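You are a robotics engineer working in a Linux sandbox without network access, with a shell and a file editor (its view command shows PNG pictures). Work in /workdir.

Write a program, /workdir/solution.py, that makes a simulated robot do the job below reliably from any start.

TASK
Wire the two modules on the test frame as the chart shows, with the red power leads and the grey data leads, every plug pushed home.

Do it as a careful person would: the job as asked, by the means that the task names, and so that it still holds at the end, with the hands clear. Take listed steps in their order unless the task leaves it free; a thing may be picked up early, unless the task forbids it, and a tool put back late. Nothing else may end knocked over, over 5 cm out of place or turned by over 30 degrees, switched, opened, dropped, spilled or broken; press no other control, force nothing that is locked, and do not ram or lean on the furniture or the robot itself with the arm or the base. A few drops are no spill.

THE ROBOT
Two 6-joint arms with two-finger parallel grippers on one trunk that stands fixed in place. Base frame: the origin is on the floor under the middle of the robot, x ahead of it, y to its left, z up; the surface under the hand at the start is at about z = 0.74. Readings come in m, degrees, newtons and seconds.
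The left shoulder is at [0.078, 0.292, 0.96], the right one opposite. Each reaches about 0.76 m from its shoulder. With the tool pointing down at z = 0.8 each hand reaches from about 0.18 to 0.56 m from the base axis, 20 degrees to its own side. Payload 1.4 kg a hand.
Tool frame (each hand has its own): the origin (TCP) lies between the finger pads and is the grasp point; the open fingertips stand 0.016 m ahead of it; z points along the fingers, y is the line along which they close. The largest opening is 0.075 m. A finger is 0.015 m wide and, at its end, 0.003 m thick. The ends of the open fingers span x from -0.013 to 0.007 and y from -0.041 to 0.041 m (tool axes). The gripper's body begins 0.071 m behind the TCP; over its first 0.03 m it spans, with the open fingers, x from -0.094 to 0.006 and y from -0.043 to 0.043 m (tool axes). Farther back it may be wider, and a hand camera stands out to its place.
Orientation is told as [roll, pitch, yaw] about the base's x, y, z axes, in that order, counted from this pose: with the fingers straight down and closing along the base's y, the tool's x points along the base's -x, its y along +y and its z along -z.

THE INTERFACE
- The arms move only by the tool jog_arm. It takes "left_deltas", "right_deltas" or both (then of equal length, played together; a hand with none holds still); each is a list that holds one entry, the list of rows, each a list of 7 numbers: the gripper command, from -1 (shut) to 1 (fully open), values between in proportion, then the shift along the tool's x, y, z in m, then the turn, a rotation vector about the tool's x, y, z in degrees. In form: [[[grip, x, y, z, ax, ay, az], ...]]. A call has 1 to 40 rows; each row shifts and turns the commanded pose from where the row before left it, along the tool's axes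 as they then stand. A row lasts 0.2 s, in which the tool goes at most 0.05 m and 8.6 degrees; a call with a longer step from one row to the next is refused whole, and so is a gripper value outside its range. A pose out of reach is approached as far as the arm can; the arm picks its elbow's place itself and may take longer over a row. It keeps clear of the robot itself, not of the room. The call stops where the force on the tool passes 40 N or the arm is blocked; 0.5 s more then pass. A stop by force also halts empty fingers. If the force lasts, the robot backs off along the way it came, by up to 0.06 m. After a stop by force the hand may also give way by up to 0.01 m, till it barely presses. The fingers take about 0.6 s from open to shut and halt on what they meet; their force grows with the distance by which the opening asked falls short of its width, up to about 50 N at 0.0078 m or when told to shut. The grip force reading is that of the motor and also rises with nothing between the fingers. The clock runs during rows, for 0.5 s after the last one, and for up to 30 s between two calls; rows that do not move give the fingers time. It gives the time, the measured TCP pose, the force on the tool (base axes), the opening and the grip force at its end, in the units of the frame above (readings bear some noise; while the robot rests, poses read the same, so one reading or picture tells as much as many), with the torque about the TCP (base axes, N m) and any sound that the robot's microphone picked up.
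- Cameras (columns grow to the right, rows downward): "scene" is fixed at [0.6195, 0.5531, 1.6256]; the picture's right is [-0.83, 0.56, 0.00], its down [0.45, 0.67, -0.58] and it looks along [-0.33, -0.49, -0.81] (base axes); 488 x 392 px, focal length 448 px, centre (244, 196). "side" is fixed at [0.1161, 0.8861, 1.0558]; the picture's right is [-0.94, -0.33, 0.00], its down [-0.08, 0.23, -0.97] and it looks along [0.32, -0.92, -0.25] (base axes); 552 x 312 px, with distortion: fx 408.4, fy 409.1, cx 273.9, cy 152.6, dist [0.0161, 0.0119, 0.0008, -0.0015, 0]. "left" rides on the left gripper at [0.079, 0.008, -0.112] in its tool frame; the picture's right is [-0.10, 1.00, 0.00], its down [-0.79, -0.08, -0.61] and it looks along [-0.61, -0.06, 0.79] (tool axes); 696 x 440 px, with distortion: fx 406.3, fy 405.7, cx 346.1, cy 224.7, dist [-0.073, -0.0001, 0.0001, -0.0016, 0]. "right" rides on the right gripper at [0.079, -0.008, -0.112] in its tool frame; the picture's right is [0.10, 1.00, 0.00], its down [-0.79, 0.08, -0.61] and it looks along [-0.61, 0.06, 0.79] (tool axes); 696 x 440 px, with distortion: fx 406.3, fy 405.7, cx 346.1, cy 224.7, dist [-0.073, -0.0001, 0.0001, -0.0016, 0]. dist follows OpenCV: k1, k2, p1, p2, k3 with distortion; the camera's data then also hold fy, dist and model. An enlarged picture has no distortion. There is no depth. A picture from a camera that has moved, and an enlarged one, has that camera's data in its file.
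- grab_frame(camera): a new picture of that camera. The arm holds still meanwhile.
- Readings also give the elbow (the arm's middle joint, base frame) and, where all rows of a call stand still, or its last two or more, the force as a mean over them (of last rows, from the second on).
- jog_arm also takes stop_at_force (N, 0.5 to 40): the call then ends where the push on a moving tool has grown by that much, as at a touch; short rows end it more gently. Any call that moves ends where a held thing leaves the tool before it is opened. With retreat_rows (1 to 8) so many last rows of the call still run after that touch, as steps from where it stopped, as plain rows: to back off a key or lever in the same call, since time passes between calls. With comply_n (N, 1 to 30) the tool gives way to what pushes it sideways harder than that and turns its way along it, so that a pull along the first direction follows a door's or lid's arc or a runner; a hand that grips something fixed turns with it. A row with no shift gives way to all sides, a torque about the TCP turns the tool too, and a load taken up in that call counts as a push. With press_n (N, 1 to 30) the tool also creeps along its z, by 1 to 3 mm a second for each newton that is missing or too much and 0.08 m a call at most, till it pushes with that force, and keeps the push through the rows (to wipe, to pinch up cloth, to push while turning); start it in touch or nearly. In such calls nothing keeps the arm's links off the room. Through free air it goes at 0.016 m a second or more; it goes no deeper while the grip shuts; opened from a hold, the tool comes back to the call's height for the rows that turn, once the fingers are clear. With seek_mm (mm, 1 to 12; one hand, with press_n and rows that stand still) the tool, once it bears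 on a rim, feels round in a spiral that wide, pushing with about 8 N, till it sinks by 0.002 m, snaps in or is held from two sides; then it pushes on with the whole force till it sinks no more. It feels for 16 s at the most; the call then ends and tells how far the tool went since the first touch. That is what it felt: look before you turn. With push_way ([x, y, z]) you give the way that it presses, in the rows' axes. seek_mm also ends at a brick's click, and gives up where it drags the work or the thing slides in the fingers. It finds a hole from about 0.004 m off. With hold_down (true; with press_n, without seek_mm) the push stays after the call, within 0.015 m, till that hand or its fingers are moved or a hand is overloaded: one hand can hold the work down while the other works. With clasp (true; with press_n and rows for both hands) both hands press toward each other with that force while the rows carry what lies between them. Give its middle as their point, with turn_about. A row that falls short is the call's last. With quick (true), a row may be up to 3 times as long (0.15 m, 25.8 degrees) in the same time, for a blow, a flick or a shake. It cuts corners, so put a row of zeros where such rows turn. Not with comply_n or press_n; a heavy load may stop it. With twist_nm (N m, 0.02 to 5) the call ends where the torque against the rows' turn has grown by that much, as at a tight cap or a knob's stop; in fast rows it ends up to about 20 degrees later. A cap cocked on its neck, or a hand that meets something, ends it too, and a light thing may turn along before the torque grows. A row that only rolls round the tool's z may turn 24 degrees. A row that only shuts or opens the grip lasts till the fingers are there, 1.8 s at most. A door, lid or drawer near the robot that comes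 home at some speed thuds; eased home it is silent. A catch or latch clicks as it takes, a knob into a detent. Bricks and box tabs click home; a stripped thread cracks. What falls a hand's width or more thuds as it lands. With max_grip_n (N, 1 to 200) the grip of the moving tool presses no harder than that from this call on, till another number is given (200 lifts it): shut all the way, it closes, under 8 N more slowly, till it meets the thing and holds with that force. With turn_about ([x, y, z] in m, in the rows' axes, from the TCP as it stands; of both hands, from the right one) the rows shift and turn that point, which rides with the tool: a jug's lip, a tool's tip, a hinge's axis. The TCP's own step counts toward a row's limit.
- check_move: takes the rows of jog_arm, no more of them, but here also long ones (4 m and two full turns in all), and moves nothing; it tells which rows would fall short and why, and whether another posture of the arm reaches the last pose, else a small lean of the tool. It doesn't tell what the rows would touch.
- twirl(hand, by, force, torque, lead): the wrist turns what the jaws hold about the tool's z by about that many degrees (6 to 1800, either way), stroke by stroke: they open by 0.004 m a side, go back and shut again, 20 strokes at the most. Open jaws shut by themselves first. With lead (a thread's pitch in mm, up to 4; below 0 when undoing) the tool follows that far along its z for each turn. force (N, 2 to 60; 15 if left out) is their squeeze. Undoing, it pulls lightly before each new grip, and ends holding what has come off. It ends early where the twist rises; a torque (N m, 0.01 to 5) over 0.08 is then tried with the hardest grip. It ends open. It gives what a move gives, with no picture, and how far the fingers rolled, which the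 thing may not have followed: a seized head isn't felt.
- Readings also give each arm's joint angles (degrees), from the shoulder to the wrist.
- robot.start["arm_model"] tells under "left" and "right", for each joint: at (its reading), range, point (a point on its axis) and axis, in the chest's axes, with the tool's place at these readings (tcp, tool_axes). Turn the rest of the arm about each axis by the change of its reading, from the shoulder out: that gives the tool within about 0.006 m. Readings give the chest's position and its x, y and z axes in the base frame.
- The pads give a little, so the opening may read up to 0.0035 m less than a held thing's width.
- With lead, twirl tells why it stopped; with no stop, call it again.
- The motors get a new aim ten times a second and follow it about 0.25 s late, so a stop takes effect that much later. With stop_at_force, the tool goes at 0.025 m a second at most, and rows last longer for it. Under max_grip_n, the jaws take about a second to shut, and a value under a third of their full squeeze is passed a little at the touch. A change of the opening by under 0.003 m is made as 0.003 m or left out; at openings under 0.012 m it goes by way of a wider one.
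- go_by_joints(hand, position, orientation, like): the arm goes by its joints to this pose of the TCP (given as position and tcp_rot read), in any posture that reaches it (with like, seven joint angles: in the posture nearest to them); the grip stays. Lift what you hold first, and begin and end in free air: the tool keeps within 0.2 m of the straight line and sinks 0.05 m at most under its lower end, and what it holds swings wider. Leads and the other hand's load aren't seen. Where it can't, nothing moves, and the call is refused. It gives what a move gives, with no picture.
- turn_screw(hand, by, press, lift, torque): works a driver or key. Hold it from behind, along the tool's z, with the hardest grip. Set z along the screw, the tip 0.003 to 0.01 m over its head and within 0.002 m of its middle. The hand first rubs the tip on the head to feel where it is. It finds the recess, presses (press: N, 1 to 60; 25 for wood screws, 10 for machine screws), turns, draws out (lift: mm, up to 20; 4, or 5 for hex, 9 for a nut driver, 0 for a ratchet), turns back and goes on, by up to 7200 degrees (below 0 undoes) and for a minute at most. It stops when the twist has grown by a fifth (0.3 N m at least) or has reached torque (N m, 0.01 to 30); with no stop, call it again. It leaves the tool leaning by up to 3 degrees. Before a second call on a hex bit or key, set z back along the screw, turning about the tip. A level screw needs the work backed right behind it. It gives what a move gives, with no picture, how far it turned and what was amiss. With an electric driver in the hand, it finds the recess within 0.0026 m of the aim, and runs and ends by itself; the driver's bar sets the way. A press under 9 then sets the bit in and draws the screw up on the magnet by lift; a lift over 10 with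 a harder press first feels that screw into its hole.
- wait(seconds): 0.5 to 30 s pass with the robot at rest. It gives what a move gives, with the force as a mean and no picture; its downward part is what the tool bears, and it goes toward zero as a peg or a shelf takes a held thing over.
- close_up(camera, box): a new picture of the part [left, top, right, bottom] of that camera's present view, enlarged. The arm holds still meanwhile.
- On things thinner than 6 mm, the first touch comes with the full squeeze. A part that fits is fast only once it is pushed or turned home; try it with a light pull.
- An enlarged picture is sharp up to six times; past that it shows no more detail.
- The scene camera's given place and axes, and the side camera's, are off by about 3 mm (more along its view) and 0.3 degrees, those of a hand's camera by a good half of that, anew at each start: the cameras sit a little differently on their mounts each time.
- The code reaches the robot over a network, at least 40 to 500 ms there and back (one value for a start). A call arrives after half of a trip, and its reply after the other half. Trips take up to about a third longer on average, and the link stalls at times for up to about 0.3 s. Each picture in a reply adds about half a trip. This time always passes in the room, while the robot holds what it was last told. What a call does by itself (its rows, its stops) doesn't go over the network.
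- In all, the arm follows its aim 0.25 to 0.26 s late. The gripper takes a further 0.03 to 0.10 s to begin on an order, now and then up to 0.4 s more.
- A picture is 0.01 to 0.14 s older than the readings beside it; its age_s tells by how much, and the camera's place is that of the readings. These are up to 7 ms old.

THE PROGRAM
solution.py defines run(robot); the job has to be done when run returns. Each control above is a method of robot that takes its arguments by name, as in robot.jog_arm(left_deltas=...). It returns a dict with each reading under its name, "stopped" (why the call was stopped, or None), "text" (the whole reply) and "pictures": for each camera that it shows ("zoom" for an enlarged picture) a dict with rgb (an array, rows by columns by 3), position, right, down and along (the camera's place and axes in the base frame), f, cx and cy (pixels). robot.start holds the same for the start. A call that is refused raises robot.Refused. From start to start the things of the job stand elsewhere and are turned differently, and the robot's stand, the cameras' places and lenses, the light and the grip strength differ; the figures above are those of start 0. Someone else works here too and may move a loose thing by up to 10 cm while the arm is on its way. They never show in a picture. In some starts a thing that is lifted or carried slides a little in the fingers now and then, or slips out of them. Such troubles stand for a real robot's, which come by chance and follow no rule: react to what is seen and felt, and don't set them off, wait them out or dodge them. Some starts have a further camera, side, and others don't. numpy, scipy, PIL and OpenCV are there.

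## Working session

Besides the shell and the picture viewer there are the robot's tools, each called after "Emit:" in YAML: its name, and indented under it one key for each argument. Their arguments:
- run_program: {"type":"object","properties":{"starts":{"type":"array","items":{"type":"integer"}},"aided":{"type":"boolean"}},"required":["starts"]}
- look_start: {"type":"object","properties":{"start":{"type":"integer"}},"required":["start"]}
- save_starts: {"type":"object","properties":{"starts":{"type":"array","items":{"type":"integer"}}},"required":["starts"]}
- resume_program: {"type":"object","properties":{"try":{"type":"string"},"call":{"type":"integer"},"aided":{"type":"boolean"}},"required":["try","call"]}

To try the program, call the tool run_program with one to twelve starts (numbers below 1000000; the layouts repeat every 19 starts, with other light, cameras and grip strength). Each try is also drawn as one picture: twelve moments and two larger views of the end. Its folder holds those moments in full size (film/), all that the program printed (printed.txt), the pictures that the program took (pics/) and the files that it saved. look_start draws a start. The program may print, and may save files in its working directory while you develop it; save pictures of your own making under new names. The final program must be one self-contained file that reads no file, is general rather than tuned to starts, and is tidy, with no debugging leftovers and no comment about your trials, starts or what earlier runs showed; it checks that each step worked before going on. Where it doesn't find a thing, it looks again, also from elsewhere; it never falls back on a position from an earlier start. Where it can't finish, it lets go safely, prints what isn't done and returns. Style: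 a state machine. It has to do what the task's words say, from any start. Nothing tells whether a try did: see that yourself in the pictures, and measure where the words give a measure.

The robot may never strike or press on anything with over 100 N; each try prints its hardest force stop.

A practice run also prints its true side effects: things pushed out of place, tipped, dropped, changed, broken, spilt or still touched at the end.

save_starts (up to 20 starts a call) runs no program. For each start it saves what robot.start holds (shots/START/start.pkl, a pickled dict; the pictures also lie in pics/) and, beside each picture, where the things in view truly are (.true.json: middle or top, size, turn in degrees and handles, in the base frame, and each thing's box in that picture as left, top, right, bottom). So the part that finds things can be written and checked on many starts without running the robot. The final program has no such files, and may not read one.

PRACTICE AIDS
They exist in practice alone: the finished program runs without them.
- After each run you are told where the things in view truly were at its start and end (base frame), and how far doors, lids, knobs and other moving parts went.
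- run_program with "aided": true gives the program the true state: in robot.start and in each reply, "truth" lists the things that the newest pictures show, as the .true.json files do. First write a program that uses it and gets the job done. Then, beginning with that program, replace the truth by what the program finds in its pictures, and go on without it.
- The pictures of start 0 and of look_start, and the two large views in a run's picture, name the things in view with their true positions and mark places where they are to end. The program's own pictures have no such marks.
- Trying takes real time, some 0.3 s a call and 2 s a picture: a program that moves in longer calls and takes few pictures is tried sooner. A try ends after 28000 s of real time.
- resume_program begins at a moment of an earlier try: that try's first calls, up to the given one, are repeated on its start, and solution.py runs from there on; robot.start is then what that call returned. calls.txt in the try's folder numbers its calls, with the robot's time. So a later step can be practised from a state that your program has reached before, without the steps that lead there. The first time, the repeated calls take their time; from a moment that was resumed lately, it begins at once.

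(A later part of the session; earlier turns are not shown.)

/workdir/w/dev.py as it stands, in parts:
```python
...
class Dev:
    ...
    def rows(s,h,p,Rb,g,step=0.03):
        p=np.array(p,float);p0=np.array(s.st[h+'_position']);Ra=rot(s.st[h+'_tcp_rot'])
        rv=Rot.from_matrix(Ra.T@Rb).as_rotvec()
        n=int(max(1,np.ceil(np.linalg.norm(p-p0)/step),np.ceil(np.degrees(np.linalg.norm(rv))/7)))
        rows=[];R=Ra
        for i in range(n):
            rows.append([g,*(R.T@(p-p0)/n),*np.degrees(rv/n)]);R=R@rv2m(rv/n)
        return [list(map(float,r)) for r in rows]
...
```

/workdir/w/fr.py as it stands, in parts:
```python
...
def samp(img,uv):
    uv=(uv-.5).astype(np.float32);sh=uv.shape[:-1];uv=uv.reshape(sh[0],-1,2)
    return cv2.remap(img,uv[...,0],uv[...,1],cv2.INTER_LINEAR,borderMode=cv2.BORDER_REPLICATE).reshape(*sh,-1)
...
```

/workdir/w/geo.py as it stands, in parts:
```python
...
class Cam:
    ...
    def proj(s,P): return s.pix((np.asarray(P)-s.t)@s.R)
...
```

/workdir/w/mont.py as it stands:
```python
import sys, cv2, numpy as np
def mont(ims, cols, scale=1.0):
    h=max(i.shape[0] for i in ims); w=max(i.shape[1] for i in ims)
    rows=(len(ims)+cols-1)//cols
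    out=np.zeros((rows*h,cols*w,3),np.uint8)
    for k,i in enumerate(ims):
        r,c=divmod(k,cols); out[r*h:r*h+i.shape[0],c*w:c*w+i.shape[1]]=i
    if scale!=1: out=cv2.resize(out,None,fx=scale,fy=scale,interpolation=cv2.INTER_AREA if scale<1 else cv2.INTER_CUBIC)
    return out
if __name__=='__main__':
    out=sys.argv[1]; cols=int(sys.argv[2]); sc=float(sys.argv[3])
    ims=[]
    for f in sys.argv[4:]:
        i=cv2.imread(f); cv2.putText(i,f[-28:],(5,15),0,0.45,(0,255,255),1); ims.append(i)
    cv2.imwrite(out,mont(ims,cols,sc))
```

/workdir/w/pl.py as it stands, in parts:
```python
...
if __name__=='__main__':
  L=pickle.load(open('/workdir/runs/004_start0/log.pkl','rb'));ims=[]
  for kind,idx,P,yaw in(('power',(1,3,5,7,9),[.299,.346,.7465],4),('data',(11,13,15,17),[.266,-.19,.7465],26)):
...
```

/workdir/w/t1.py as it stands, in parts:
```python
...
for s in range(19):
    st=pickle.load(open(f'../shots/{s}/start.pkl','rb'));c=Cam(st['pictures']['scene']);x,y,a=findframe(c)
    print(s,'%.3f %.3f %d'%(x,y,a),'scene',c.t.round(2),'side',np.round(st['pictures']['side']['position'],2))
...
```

View /workdir/w/b.png

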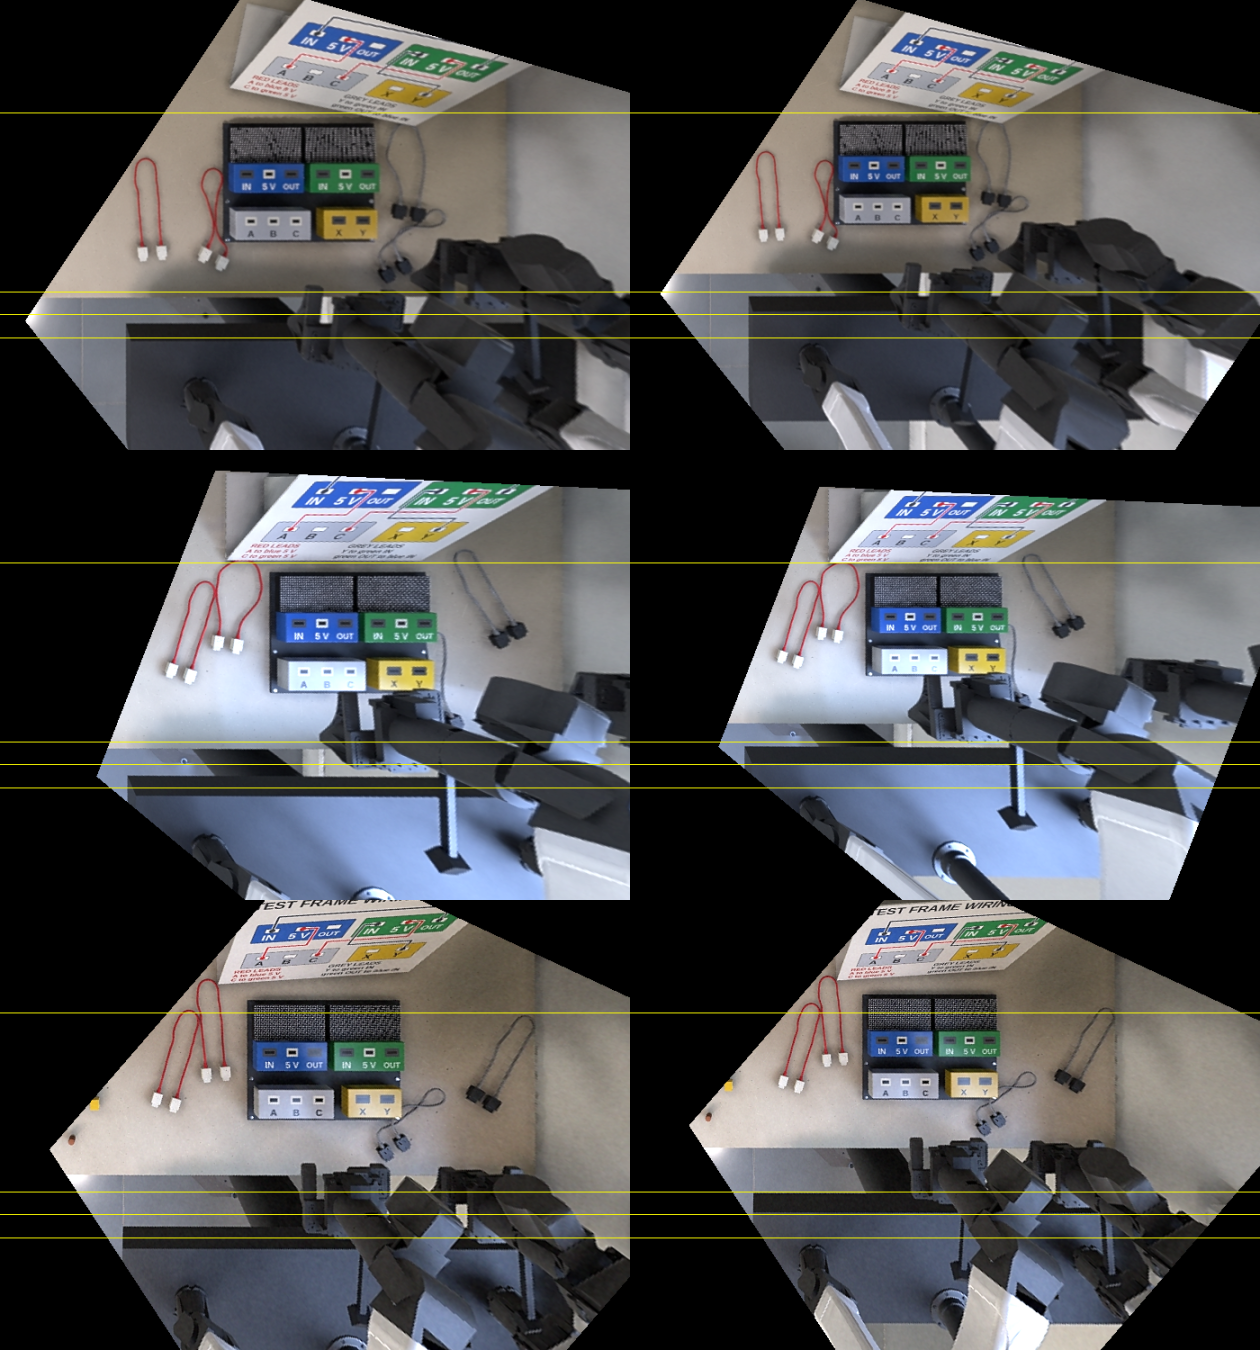

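```bash
cd /workdir/w; cat > t2.py <<'E'
from ba import *
ims=[];acc={}
for s in range(19):
    st=pickle.load(open(f'../shots/{s}/start.pkl','rb'))
    for h in('left','right'):
        c=Cam(st['pictures'][h]);R=rot(st[h+'_tcp_rot']);p=np.array(st[h+'_position'])
        if s<4: print(s,h,R.T@(c.t-p),R.T@c.R[:,2],c.K[0],c.K[1,2],c.d[0])
        for sg in(-1,1):
            X,Z=np.meshgrid(np.arange(-.03,.03,.0001),np.arange(-.02,.025,.0001))
            im=samp(c.rgb[:,:,::-1].copy(),c.proj(np.dstack([X,0*X+sg*.0375,Z])@R.T+p))
            acc.setdefault((h,sg),[]).append(im.astype(float))
for k,v in acc.items():
    im=np.clip(np.median(v,0)*2,0,255).astype(np.uint8)
    for x in range(-30,30,5): cv2.line(im,((x+30)*10,0),((x+30)*10,12),(0,255,255));cv2.putText(im,str(x),((x+30)*10,24),0,.4,(0,255,255))
    for z in range(-20,25,5): cv2.line(im,(0,(z+20)*10),(12,(z+20)*10),(0,255,255));cv2.putText(im,str(z),(14,(z+20)*10),0,.4,(0,255,255))
    ims.append(im)
L=pickle.load(open('/workdir/runs/004_start0/log.pkl','rb'))
for i in(27,31): ims.append(np.clip(L[i]['pic']['rgb'][:,:,::-1]*1.6,0,255).astype(np.uint8))
cv2.imwrite('b.png',mont(ims,2,.8))
E
python3 t2.py
```

```text
0 left [ 0.0792  0.0073 -0.1118] [-0.6084 -0.0604  0.7913] [406.3   0.  346.1] 224.7 -0.073
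0 right [ 0.0793 -0.01   -0.1132] [-0.6089  0.0593  0.791 ] [406.3   0.  346.1] 224.7 -0.073
1 left [ 0.0788  0.0082 -0.1119] [-0.6105 -0.0599  0.7897] [406.3   0.  346.1] 224.7 -0.073
1 right [ 0.0791 -0.0059 -0.113 ] [-0.6105  0.0582  0.7899] [406.3   0.  346.1] 224.7 -0.073
2 left [ 0.0793  0.0079 -0.1122] [-0.6083 -0.0587  0.7915] [406.3   0.  346.1] 224.7 -0.073
2 right [ 0.0808 -0.0068 -0.1127] [-0.6081  0.0605  0.7916] [406.3   0.  346.1] 224.7 -0.073
3 left [ 0.0787  0.0077 -0.1122] [-0.6082 -0.0593  0.7915] [406.3   0.  346.1] 224.7 -0.073
3 right [ 0.0774 -0.0063 -0.1127] [-0.609   0.0607  0.7908] [406.3   0.  346.1] 224.7 -0.073
```

View /workdir/w/b.png

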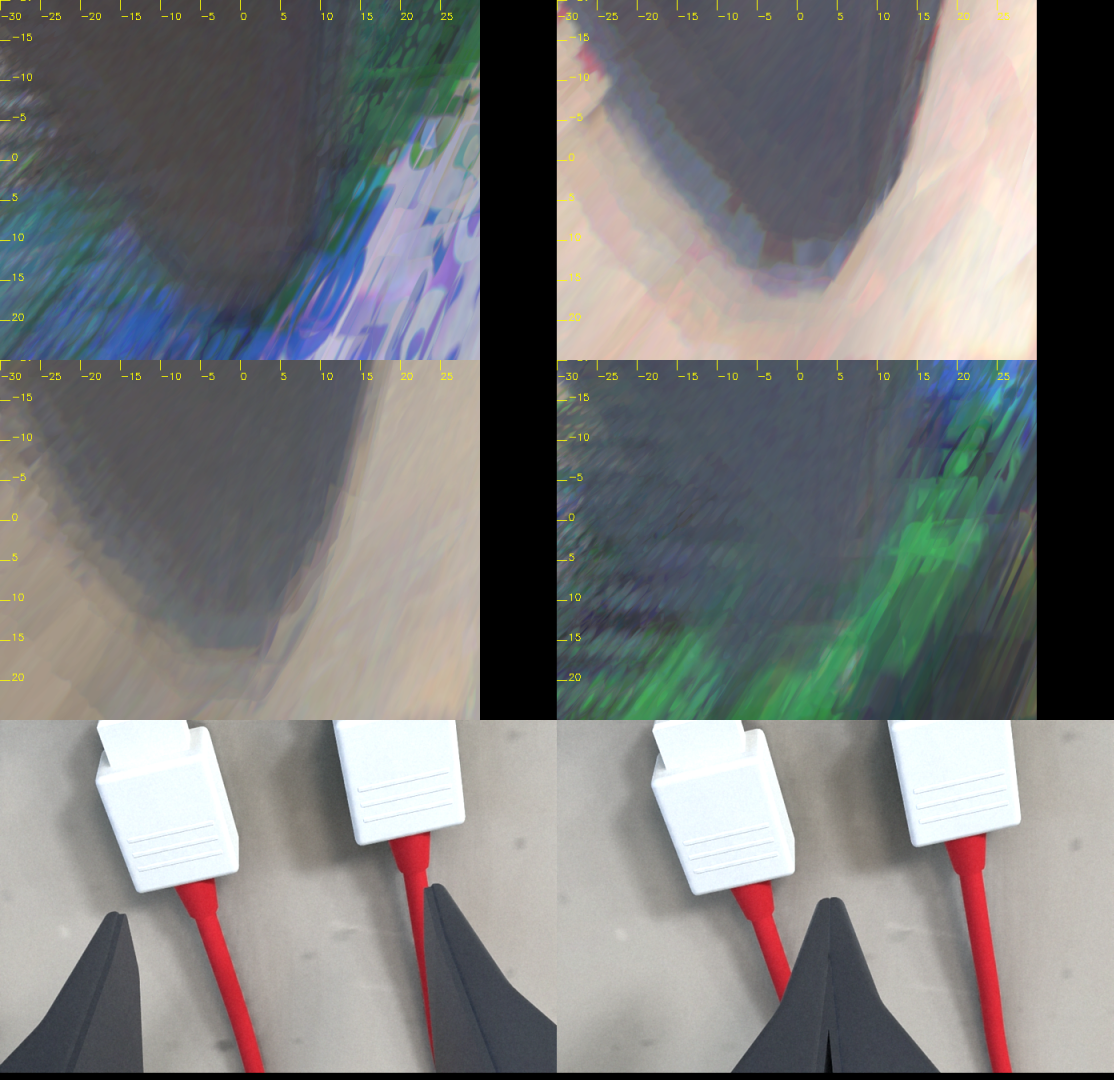

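```bash
cd /workdir/w; cat > t3.py <<'E'
from ba import *
from scipy.optimize import least_squares
L=pickle.load(open('/workdir/runs/004_start0/log.pkl','rb'))
# outline in zoom picture 27 (opening 45 mm), both fingers
e=L[27];c=Cam(e['pic']);R=rot(e['st']['left_tcp_rot']);p=np.array(e['st']['left_position'])
o=R.T@(c.t-p)
def bp(uv,ax,val):
    r=c.ray(uv)[0]@R;return (o+r*(val-o[ax])/r[ax])*1e3
g=cv2.cvtColor(c.rgb,cv2.COLOR_RGB2GRAY);m=(g<75)&(c.rgb[...,0].astype(int)-c.rgb[...,1]<20)
n,lab=cv2.connectedComponents(m.astype(np.uint8))
for seed in((430,100),(430,620)):
    cs,_=cv2.findContours((lab==lab[seed]).astype(np.uint8),cv2.RETR_EXTERNAL,cv2.CHAIN_APPROX_NONE)
    ap=cv2.approxPolyDP(cs[0],1.5,True)[:,0]+.5
    for uv in ap: print(uv,'on x=5:',bp(uv,0,.005).round(1),' on z=16:',bp(uv,2,.016).round(1),' on y:',bp(uv,1,.0225*np.sign(seed[1]-300)).round(1))
    print()
E
python3 t3.py
```

```text
[156.5 242.5] on x=5: [  5.  -24.5  21.6]  on z=16: [  8.1 -23.2  16. ]  on y: [  9.7 -22.5  13.1]
[148.5 242.5] on x=5: [  5.  -25.6  21.8]  on z=16: [  8.2 -24.2  16. ]  on y: [ 12.  -22.5   9.2]
[145.5 239.5] on x=5: [  5.  -26.1  22.6]  on z=16: [  8.7 -24.4  16. ]  on y: [ 13.  -22.5   8.2]
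[141.5 239.5] on x=5: [  5.  -26.6  22.7]  on z=16: [  8.7 -24.9  16. ]  on y: [ 14.  -22.5   6.4]
[132.5 244.5] on x=5: [  5.  -27.6  21.6]  on z=16: [  8.1 -26.2  16. ]  on y: [ 15.9 -22.5   2. ]
[ 55.5 372.5] on x=5: [  5.  -32.4  -5.4]  on z=16: [ -9.9 -40.3  16. ]  on y: [ 23.5 -22.5 -31.8]
[  0.5 431.5] on x=5: [  5.  -36.2 -15.2]  on z=16: [-19.  -50.3  16. ]  on y: [ 28.5 -22.5 -45.7]
[  0.5 440.5] on x=5: [  5.  -35.9 -16.7]  on z=16: [-20.6 -50.7  16. ]  on y: [ 28.1 -22.5 -46.2]
[178.5 440.5] on x=5: [  5.  -17.1 -19. ]  on z=16: [-23.  -26.3  16. ]  on y: [-11.4 -22.5   1.5]
[173.5 316.5] on x=5: [  5.  -20.3   3.9]  on z=16: [ -2.7 -23.2  16. ]  on y: [ -1.  -22.5  13.3]

[490.5 223.5] on x=5: [ 5.  17.6 19. ]  on z=16: [ 6.7 17.4 16. ]  on y: [-29.6  22.5  79.8]
[488.5 226.5] on x=5: [ 5.  17.3 18.3]  on z=16: [ 6.3 17.2 16. ]  on y: [-32.9  22.5  84.6]
[493.5 226.5] on x=5: [ 5.  17.9 18.2]  on z=16: [ 6.2 17.8 16. ]  on y: [-26.6  22.5  73.4]
[490.5 229.5] on x=5: [ 5.  17.5 17.5]  on z=16: [ 5.9 17.4 16. ]  on y: [-31.   22.5  80.2]
[492.5 233.5] on x=5: [ 5.  17.7 16.5]  on z=16: [ 5.3 17.6 16. ]  on y: [-29.5  22.5  76. ]
[492.5 239.5] on x=5: [ 5.  17.5 15.1]  on z=16: [ 4.5 17.6 16. ]  on y: [-30.9  22.5  76.4]
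[490.5 240.5] on x=5: [ 5.  17.3 14.9]  on z=16: [ 4.3 17.3 16. ]  on y: [-33.8  22.5  81. ]
[495.5 241.5] on x=5: [ 5.  17.8 14.5]  on z=16: [ 4.1 18.  16. ]  on y: [-27.7  22.5  70.1]
[493.5 244.5] on x=5: [ 5.  17.5 13.9]  on z=16: [ 3.7 17.7 16. ]  on y: [-30.9  22.5  74.5]
[495.5 245.5] on x=5: [ 5.  17.7 13.6]  on z=16: [ 3.6 17.9 16. ]  on y: [-28.6  22.5  70.4]
[494.5 251.5] on x=5: [ 5.  17.5 12.2]  on z=16: [ 2.7 17.8 16. ]  on y: [-31.3  22.5  72.8]
[497.5 255.5] on x=5: [ 5.  17.7 11.3]  on z=16: [ 2.1 18.1 16. ]  on y: [-28.6  22.5  66.8]
[496.5 264.5] on x=5: [ 5.  17.4  9.3]  on z=16: [ 0.9 18.  16. ]  on y: [-31.9  22.5  69.4]
[499.5 264.5] on x=5: [ 5.  17.8  9.2]  on z=16: [ 0.8 18.4 16. ]  on y: [-28.3  22.5  63.4]
[499.5 266.5] on x=5: [ 5.  17.7  8.8]  on z=16: [ 0.5 18.4 16. ]  on y: [-28.7  22.5  63.5]
[503.5 265.5] on x=5: [ 5.  18.2  8.9]  on z=16: [ 0.6 18.9 16. ]  on y: [-24.   22.5  56. ]
[497.5 274.5] on x=5: [ 5.  17.3  7.1]  on z=16: [-0.6 18.1 16. ]  on y: [-33.   22.5  67.9]
[500.5 276.5] on x=5: [ 5.  17.6  6.6]  on z=16: [-0.9 18.5 16. ]  on y: [-29.8  22.5  62. ]
[501.5 280.5] on x=5: [ 5.  17.6  5.7]  on z=16: [-1.5 18.6 16. ]  on y: [-29.5  22.5  60.3]
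[499.5 283.5] on x=5: [ 5.  17.4  5.1]  on z=16: [-1.9 18.3 16. ]  on y: [-32.7  22.5  64.3]
[504.5 291.5] on x=5: [ 5.  17.7  3.3]  on z=16: [-3.2 18.9 16. ]  on y: [-28.5  22.5  55.3]
[500.5 293.5] on x=5: [ 5.  17.3  3. ]  on z=16: [-3.4 18.4 16. ]  on y: [-33.8  22.5  62.9]
[503.5 293.5] on x=5: [ 5.  17.6  2.9]  on z=16: [-3.5 18.8 16. ]  on y: [-30.1  22.5  57.2]
[501.5 297.5] on x=5: [ 5.  17.3  2.2]  on z=16: [-4.  18.5 16. ]  on y: [-33.5  22.5  61.1]
[508.5 312.5] on x=5: [ 5.  17.7 -1. ]  on z=16: [-6.4 19.4 16. ]  on y: [-28.6  22.5  49.2]
[506.5 315.5] on x=5: [ 5.  17.5 -1.5]  on z=16: [-6.8 19.1 16. ]  on y: [-31.6  22.5  52.7]
[509.5 320.5] on x=5: [ 5.  17.7 -2.5]  on z=16: [-7.6 19.5 16. ]  on y: [-29.2  22.5  47.8]
[508.5 324.5] on x=5: [ 5.  17.5 -3.3]  on z=16: [-8.2 19.3 16. ]  on y: [-31.2  22.5  49.6]
[510.5 324.5] on x=5: [ 5.  17.7 -3.3]  on z=16: [-8.2 19.6 16. ]  on y: [-29.   22.5  46.2]
[515.5 340.5] on x=5: [ 5.  17.9 -6.4]  on z=16: [-10.8  20.2  16. ]  on y: [-27.   22.5  38.9]
[513.5 341.5] on x=5: [ 5.  17.7 -6.6]  on z=16: [-10.9  19.9  16. ]  on y: [-29.3  22.5  42. ]
[515.5 345.5] on x=5: [ 5.  17.8 -7.3]  on z=16: [-11.6  20.2  16. ]  on y: [-28.   22.5  39. ]
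[513.5 345.5] on x=5: [ 5.  17.6 -7.3]  on z=16: [-11.6  19.9  16. ]  on y: [-30.1  22.5  42.1]
[516.5 349.5] on x=5: [ 5.  17.8 -8.1]  on z=16: [-12.3  20.3  16. ]  on y: [-27.7  22.5  37.6]
[514.5 352.5] on x=5: [ 5.  17.6 -8.6]  on z=16: [-12.7  20.   16. ]  on y: [-30.5  22.5  40.7]
[519.5 360.5] on x=5: [  5.   17.9 -10.1]  on z=16: [-14.1  20.7  16. ]  on y: [-26.9  22.5  33.5]
[519.5 377.5] on x=5: [  5.   17.6 -13. ]  on z=16: [-16.8  20.6  16. ]  on y: [-30.3  22.5  33.9]
[522.5 377.5] on x=5: [  5.   17.9 -13.1]  on z=16: [-16.9  21.   16. ]  on y: [-27.2  22.5  29.7]
[522.5 382.5] on x=5: [  5.   17.8 -13.9]  on z=16: [-17.7  21.   16. ]  on y: [-28.2  22.5  29.8]
[525.5 386.5] on x=5: [  5.   18.  -14.6]  on z=16: [-18.4  21.4  16. ]  on y: [-26.   22.5  25.9]
[527.5 406.5] on x=5: [  5.   17.8 -17.9]  on z=16: [-21.8  21.6  16. ]  on y: [-27.8  22.5  23.6]
[532.5 416.5] on x=5: [  5.   18.1 -19.5]  on z=16: [-23.6  22.3  16. ]  on y: [-25.   22.5  17.7]
[531.5 424.5] on x=5: [  5.   17.9 -20.7]  on z=16: [-25.   22.2  16. ]  on y: [-27.4  22.5  18.9]
[537.5 437.5] on x=5: [  5.   18.2 -22.8]  on z=16: [-27.4  23.   16. ]  on y: [-24.2  22.5  12.2]
[536.5 440.5] on x=5: [  5.   18.  -23.2]  on z=16: [-27.9  22.8  16. ]  on y: [-25.6  22.5  13.3]
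[695.5 440.5] on x=5: [  5.   32.6 -25. ]  on z=16: [-30.1  44.7  16. ]  on y: [ 34.6  22.5 -59.6]
[695.5 381.5] on x=5: [  5.   34.7 -16. ]  on z=16: [-19.8  43.9  16. ]  on y: [ 38.   22.5 -58.5]
[635.5 328.5] on x=5: [ 5.  30.7 -6. ]  on z=16: [-10.5  35.5  16. ]  on y: [ 30.9  22.5 -42.8]
[556.5 210.5] on x=5: [ 5.  26.  20.8]  on z=16: [ 7.7 25.3 16. ]  on y: [18.8 22.5 -3.9]
[547.5 204.5] on x=5: [ 5.  25.1 22.5]  on z=16: [ 8.6 24.2 16. ]  on y: [15.8 22.5  2.9]
[540.5 205.5] on x=5: [ 5.  24.2 22.4]  on z=16: [ 8.5 23.4 16. ]  on y: [12.5 22.5  8.8]
[531.5 211.5] on x=5: [ 5.  22.9 21.1]  on z=16: [ 7.8 22.3 16. ]  on y: [ 7.1 22.5 17.3]
[530.5 228.5] on x=5: [ 5.  22.3 16.9]  on z=16: [ 5.5 22.2 16. ]  on y: [ 4.1 22.5 18.5]
[531.5 293.5] on x=5: [ 5.  20.7  2.5]  on z=16: [-3.8 22.3 16. ]  on y: [-5.  22.5 17.9]
[543.5 412.5] on x=5: [  5.   19.2 -19. ]  on z=16: [-23.1  23.8  16. ]  on y: [-15.1  22.5   6.1]
[543.5 425.5] on x=5: [  5.  19. -21.]  on z=16: [-25.3  23.8  16. ]  on y: [-17.2  22.5   6. ]
[541.5 425.5] on x=5: [  5.   18.8 -21. ]  on z=16: [-25.3  23.5  16. ]  on y: [-18.8  22.5   8. ]
[534.5 396.5] on x=5: [  5.   18.7 -16.4]  on z=16: [-20.2  22.6  16. ]  on y: [-19.6  22.5  15.3]
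[517.5 281.5] on x=5: [ 5.  19.4  5.2]  on z=16: [-1.9 20.5 16. ]  on y: [-13.7  22.5  34.7]
[505.5 268.5] on x=5: [ 5.  18.4  8.2]  on z=16: [ 0.2 19.1 16. ]  on y: [-22.5  22.5  52.6]
[506.5 256.5] on x=5: [ 5.  18.8 10.9]  on z=16: [ 1.9 19.2 16. ]  on y: [-19.   22.5  50.5]
[500.5 248.5] on x=5: [ 5.  18.3 12.8]  on z=16: [ 3.1 18.5 16. ]  on y: [-23.6  22.5  60.7]
[500.5 240.5] on x=5: [ 5.  18.4 14.7]  on z=16: [ 4.2 18.6 16. ]  on y: [-21.8  22.5  60.4]
[496.5 236.5] on x=5: [ 5.  18.1 15.7]  on z=16: [ 4.8 18.1 16. ]  on y: [-25.4  22.5  67.8]
[499.5 233.5] on x=5: [ 5.  18.5 16.4]  on z=16: [ 5.2 18.5 16. ]  on y: [-21.4  22.5  61.9]
```

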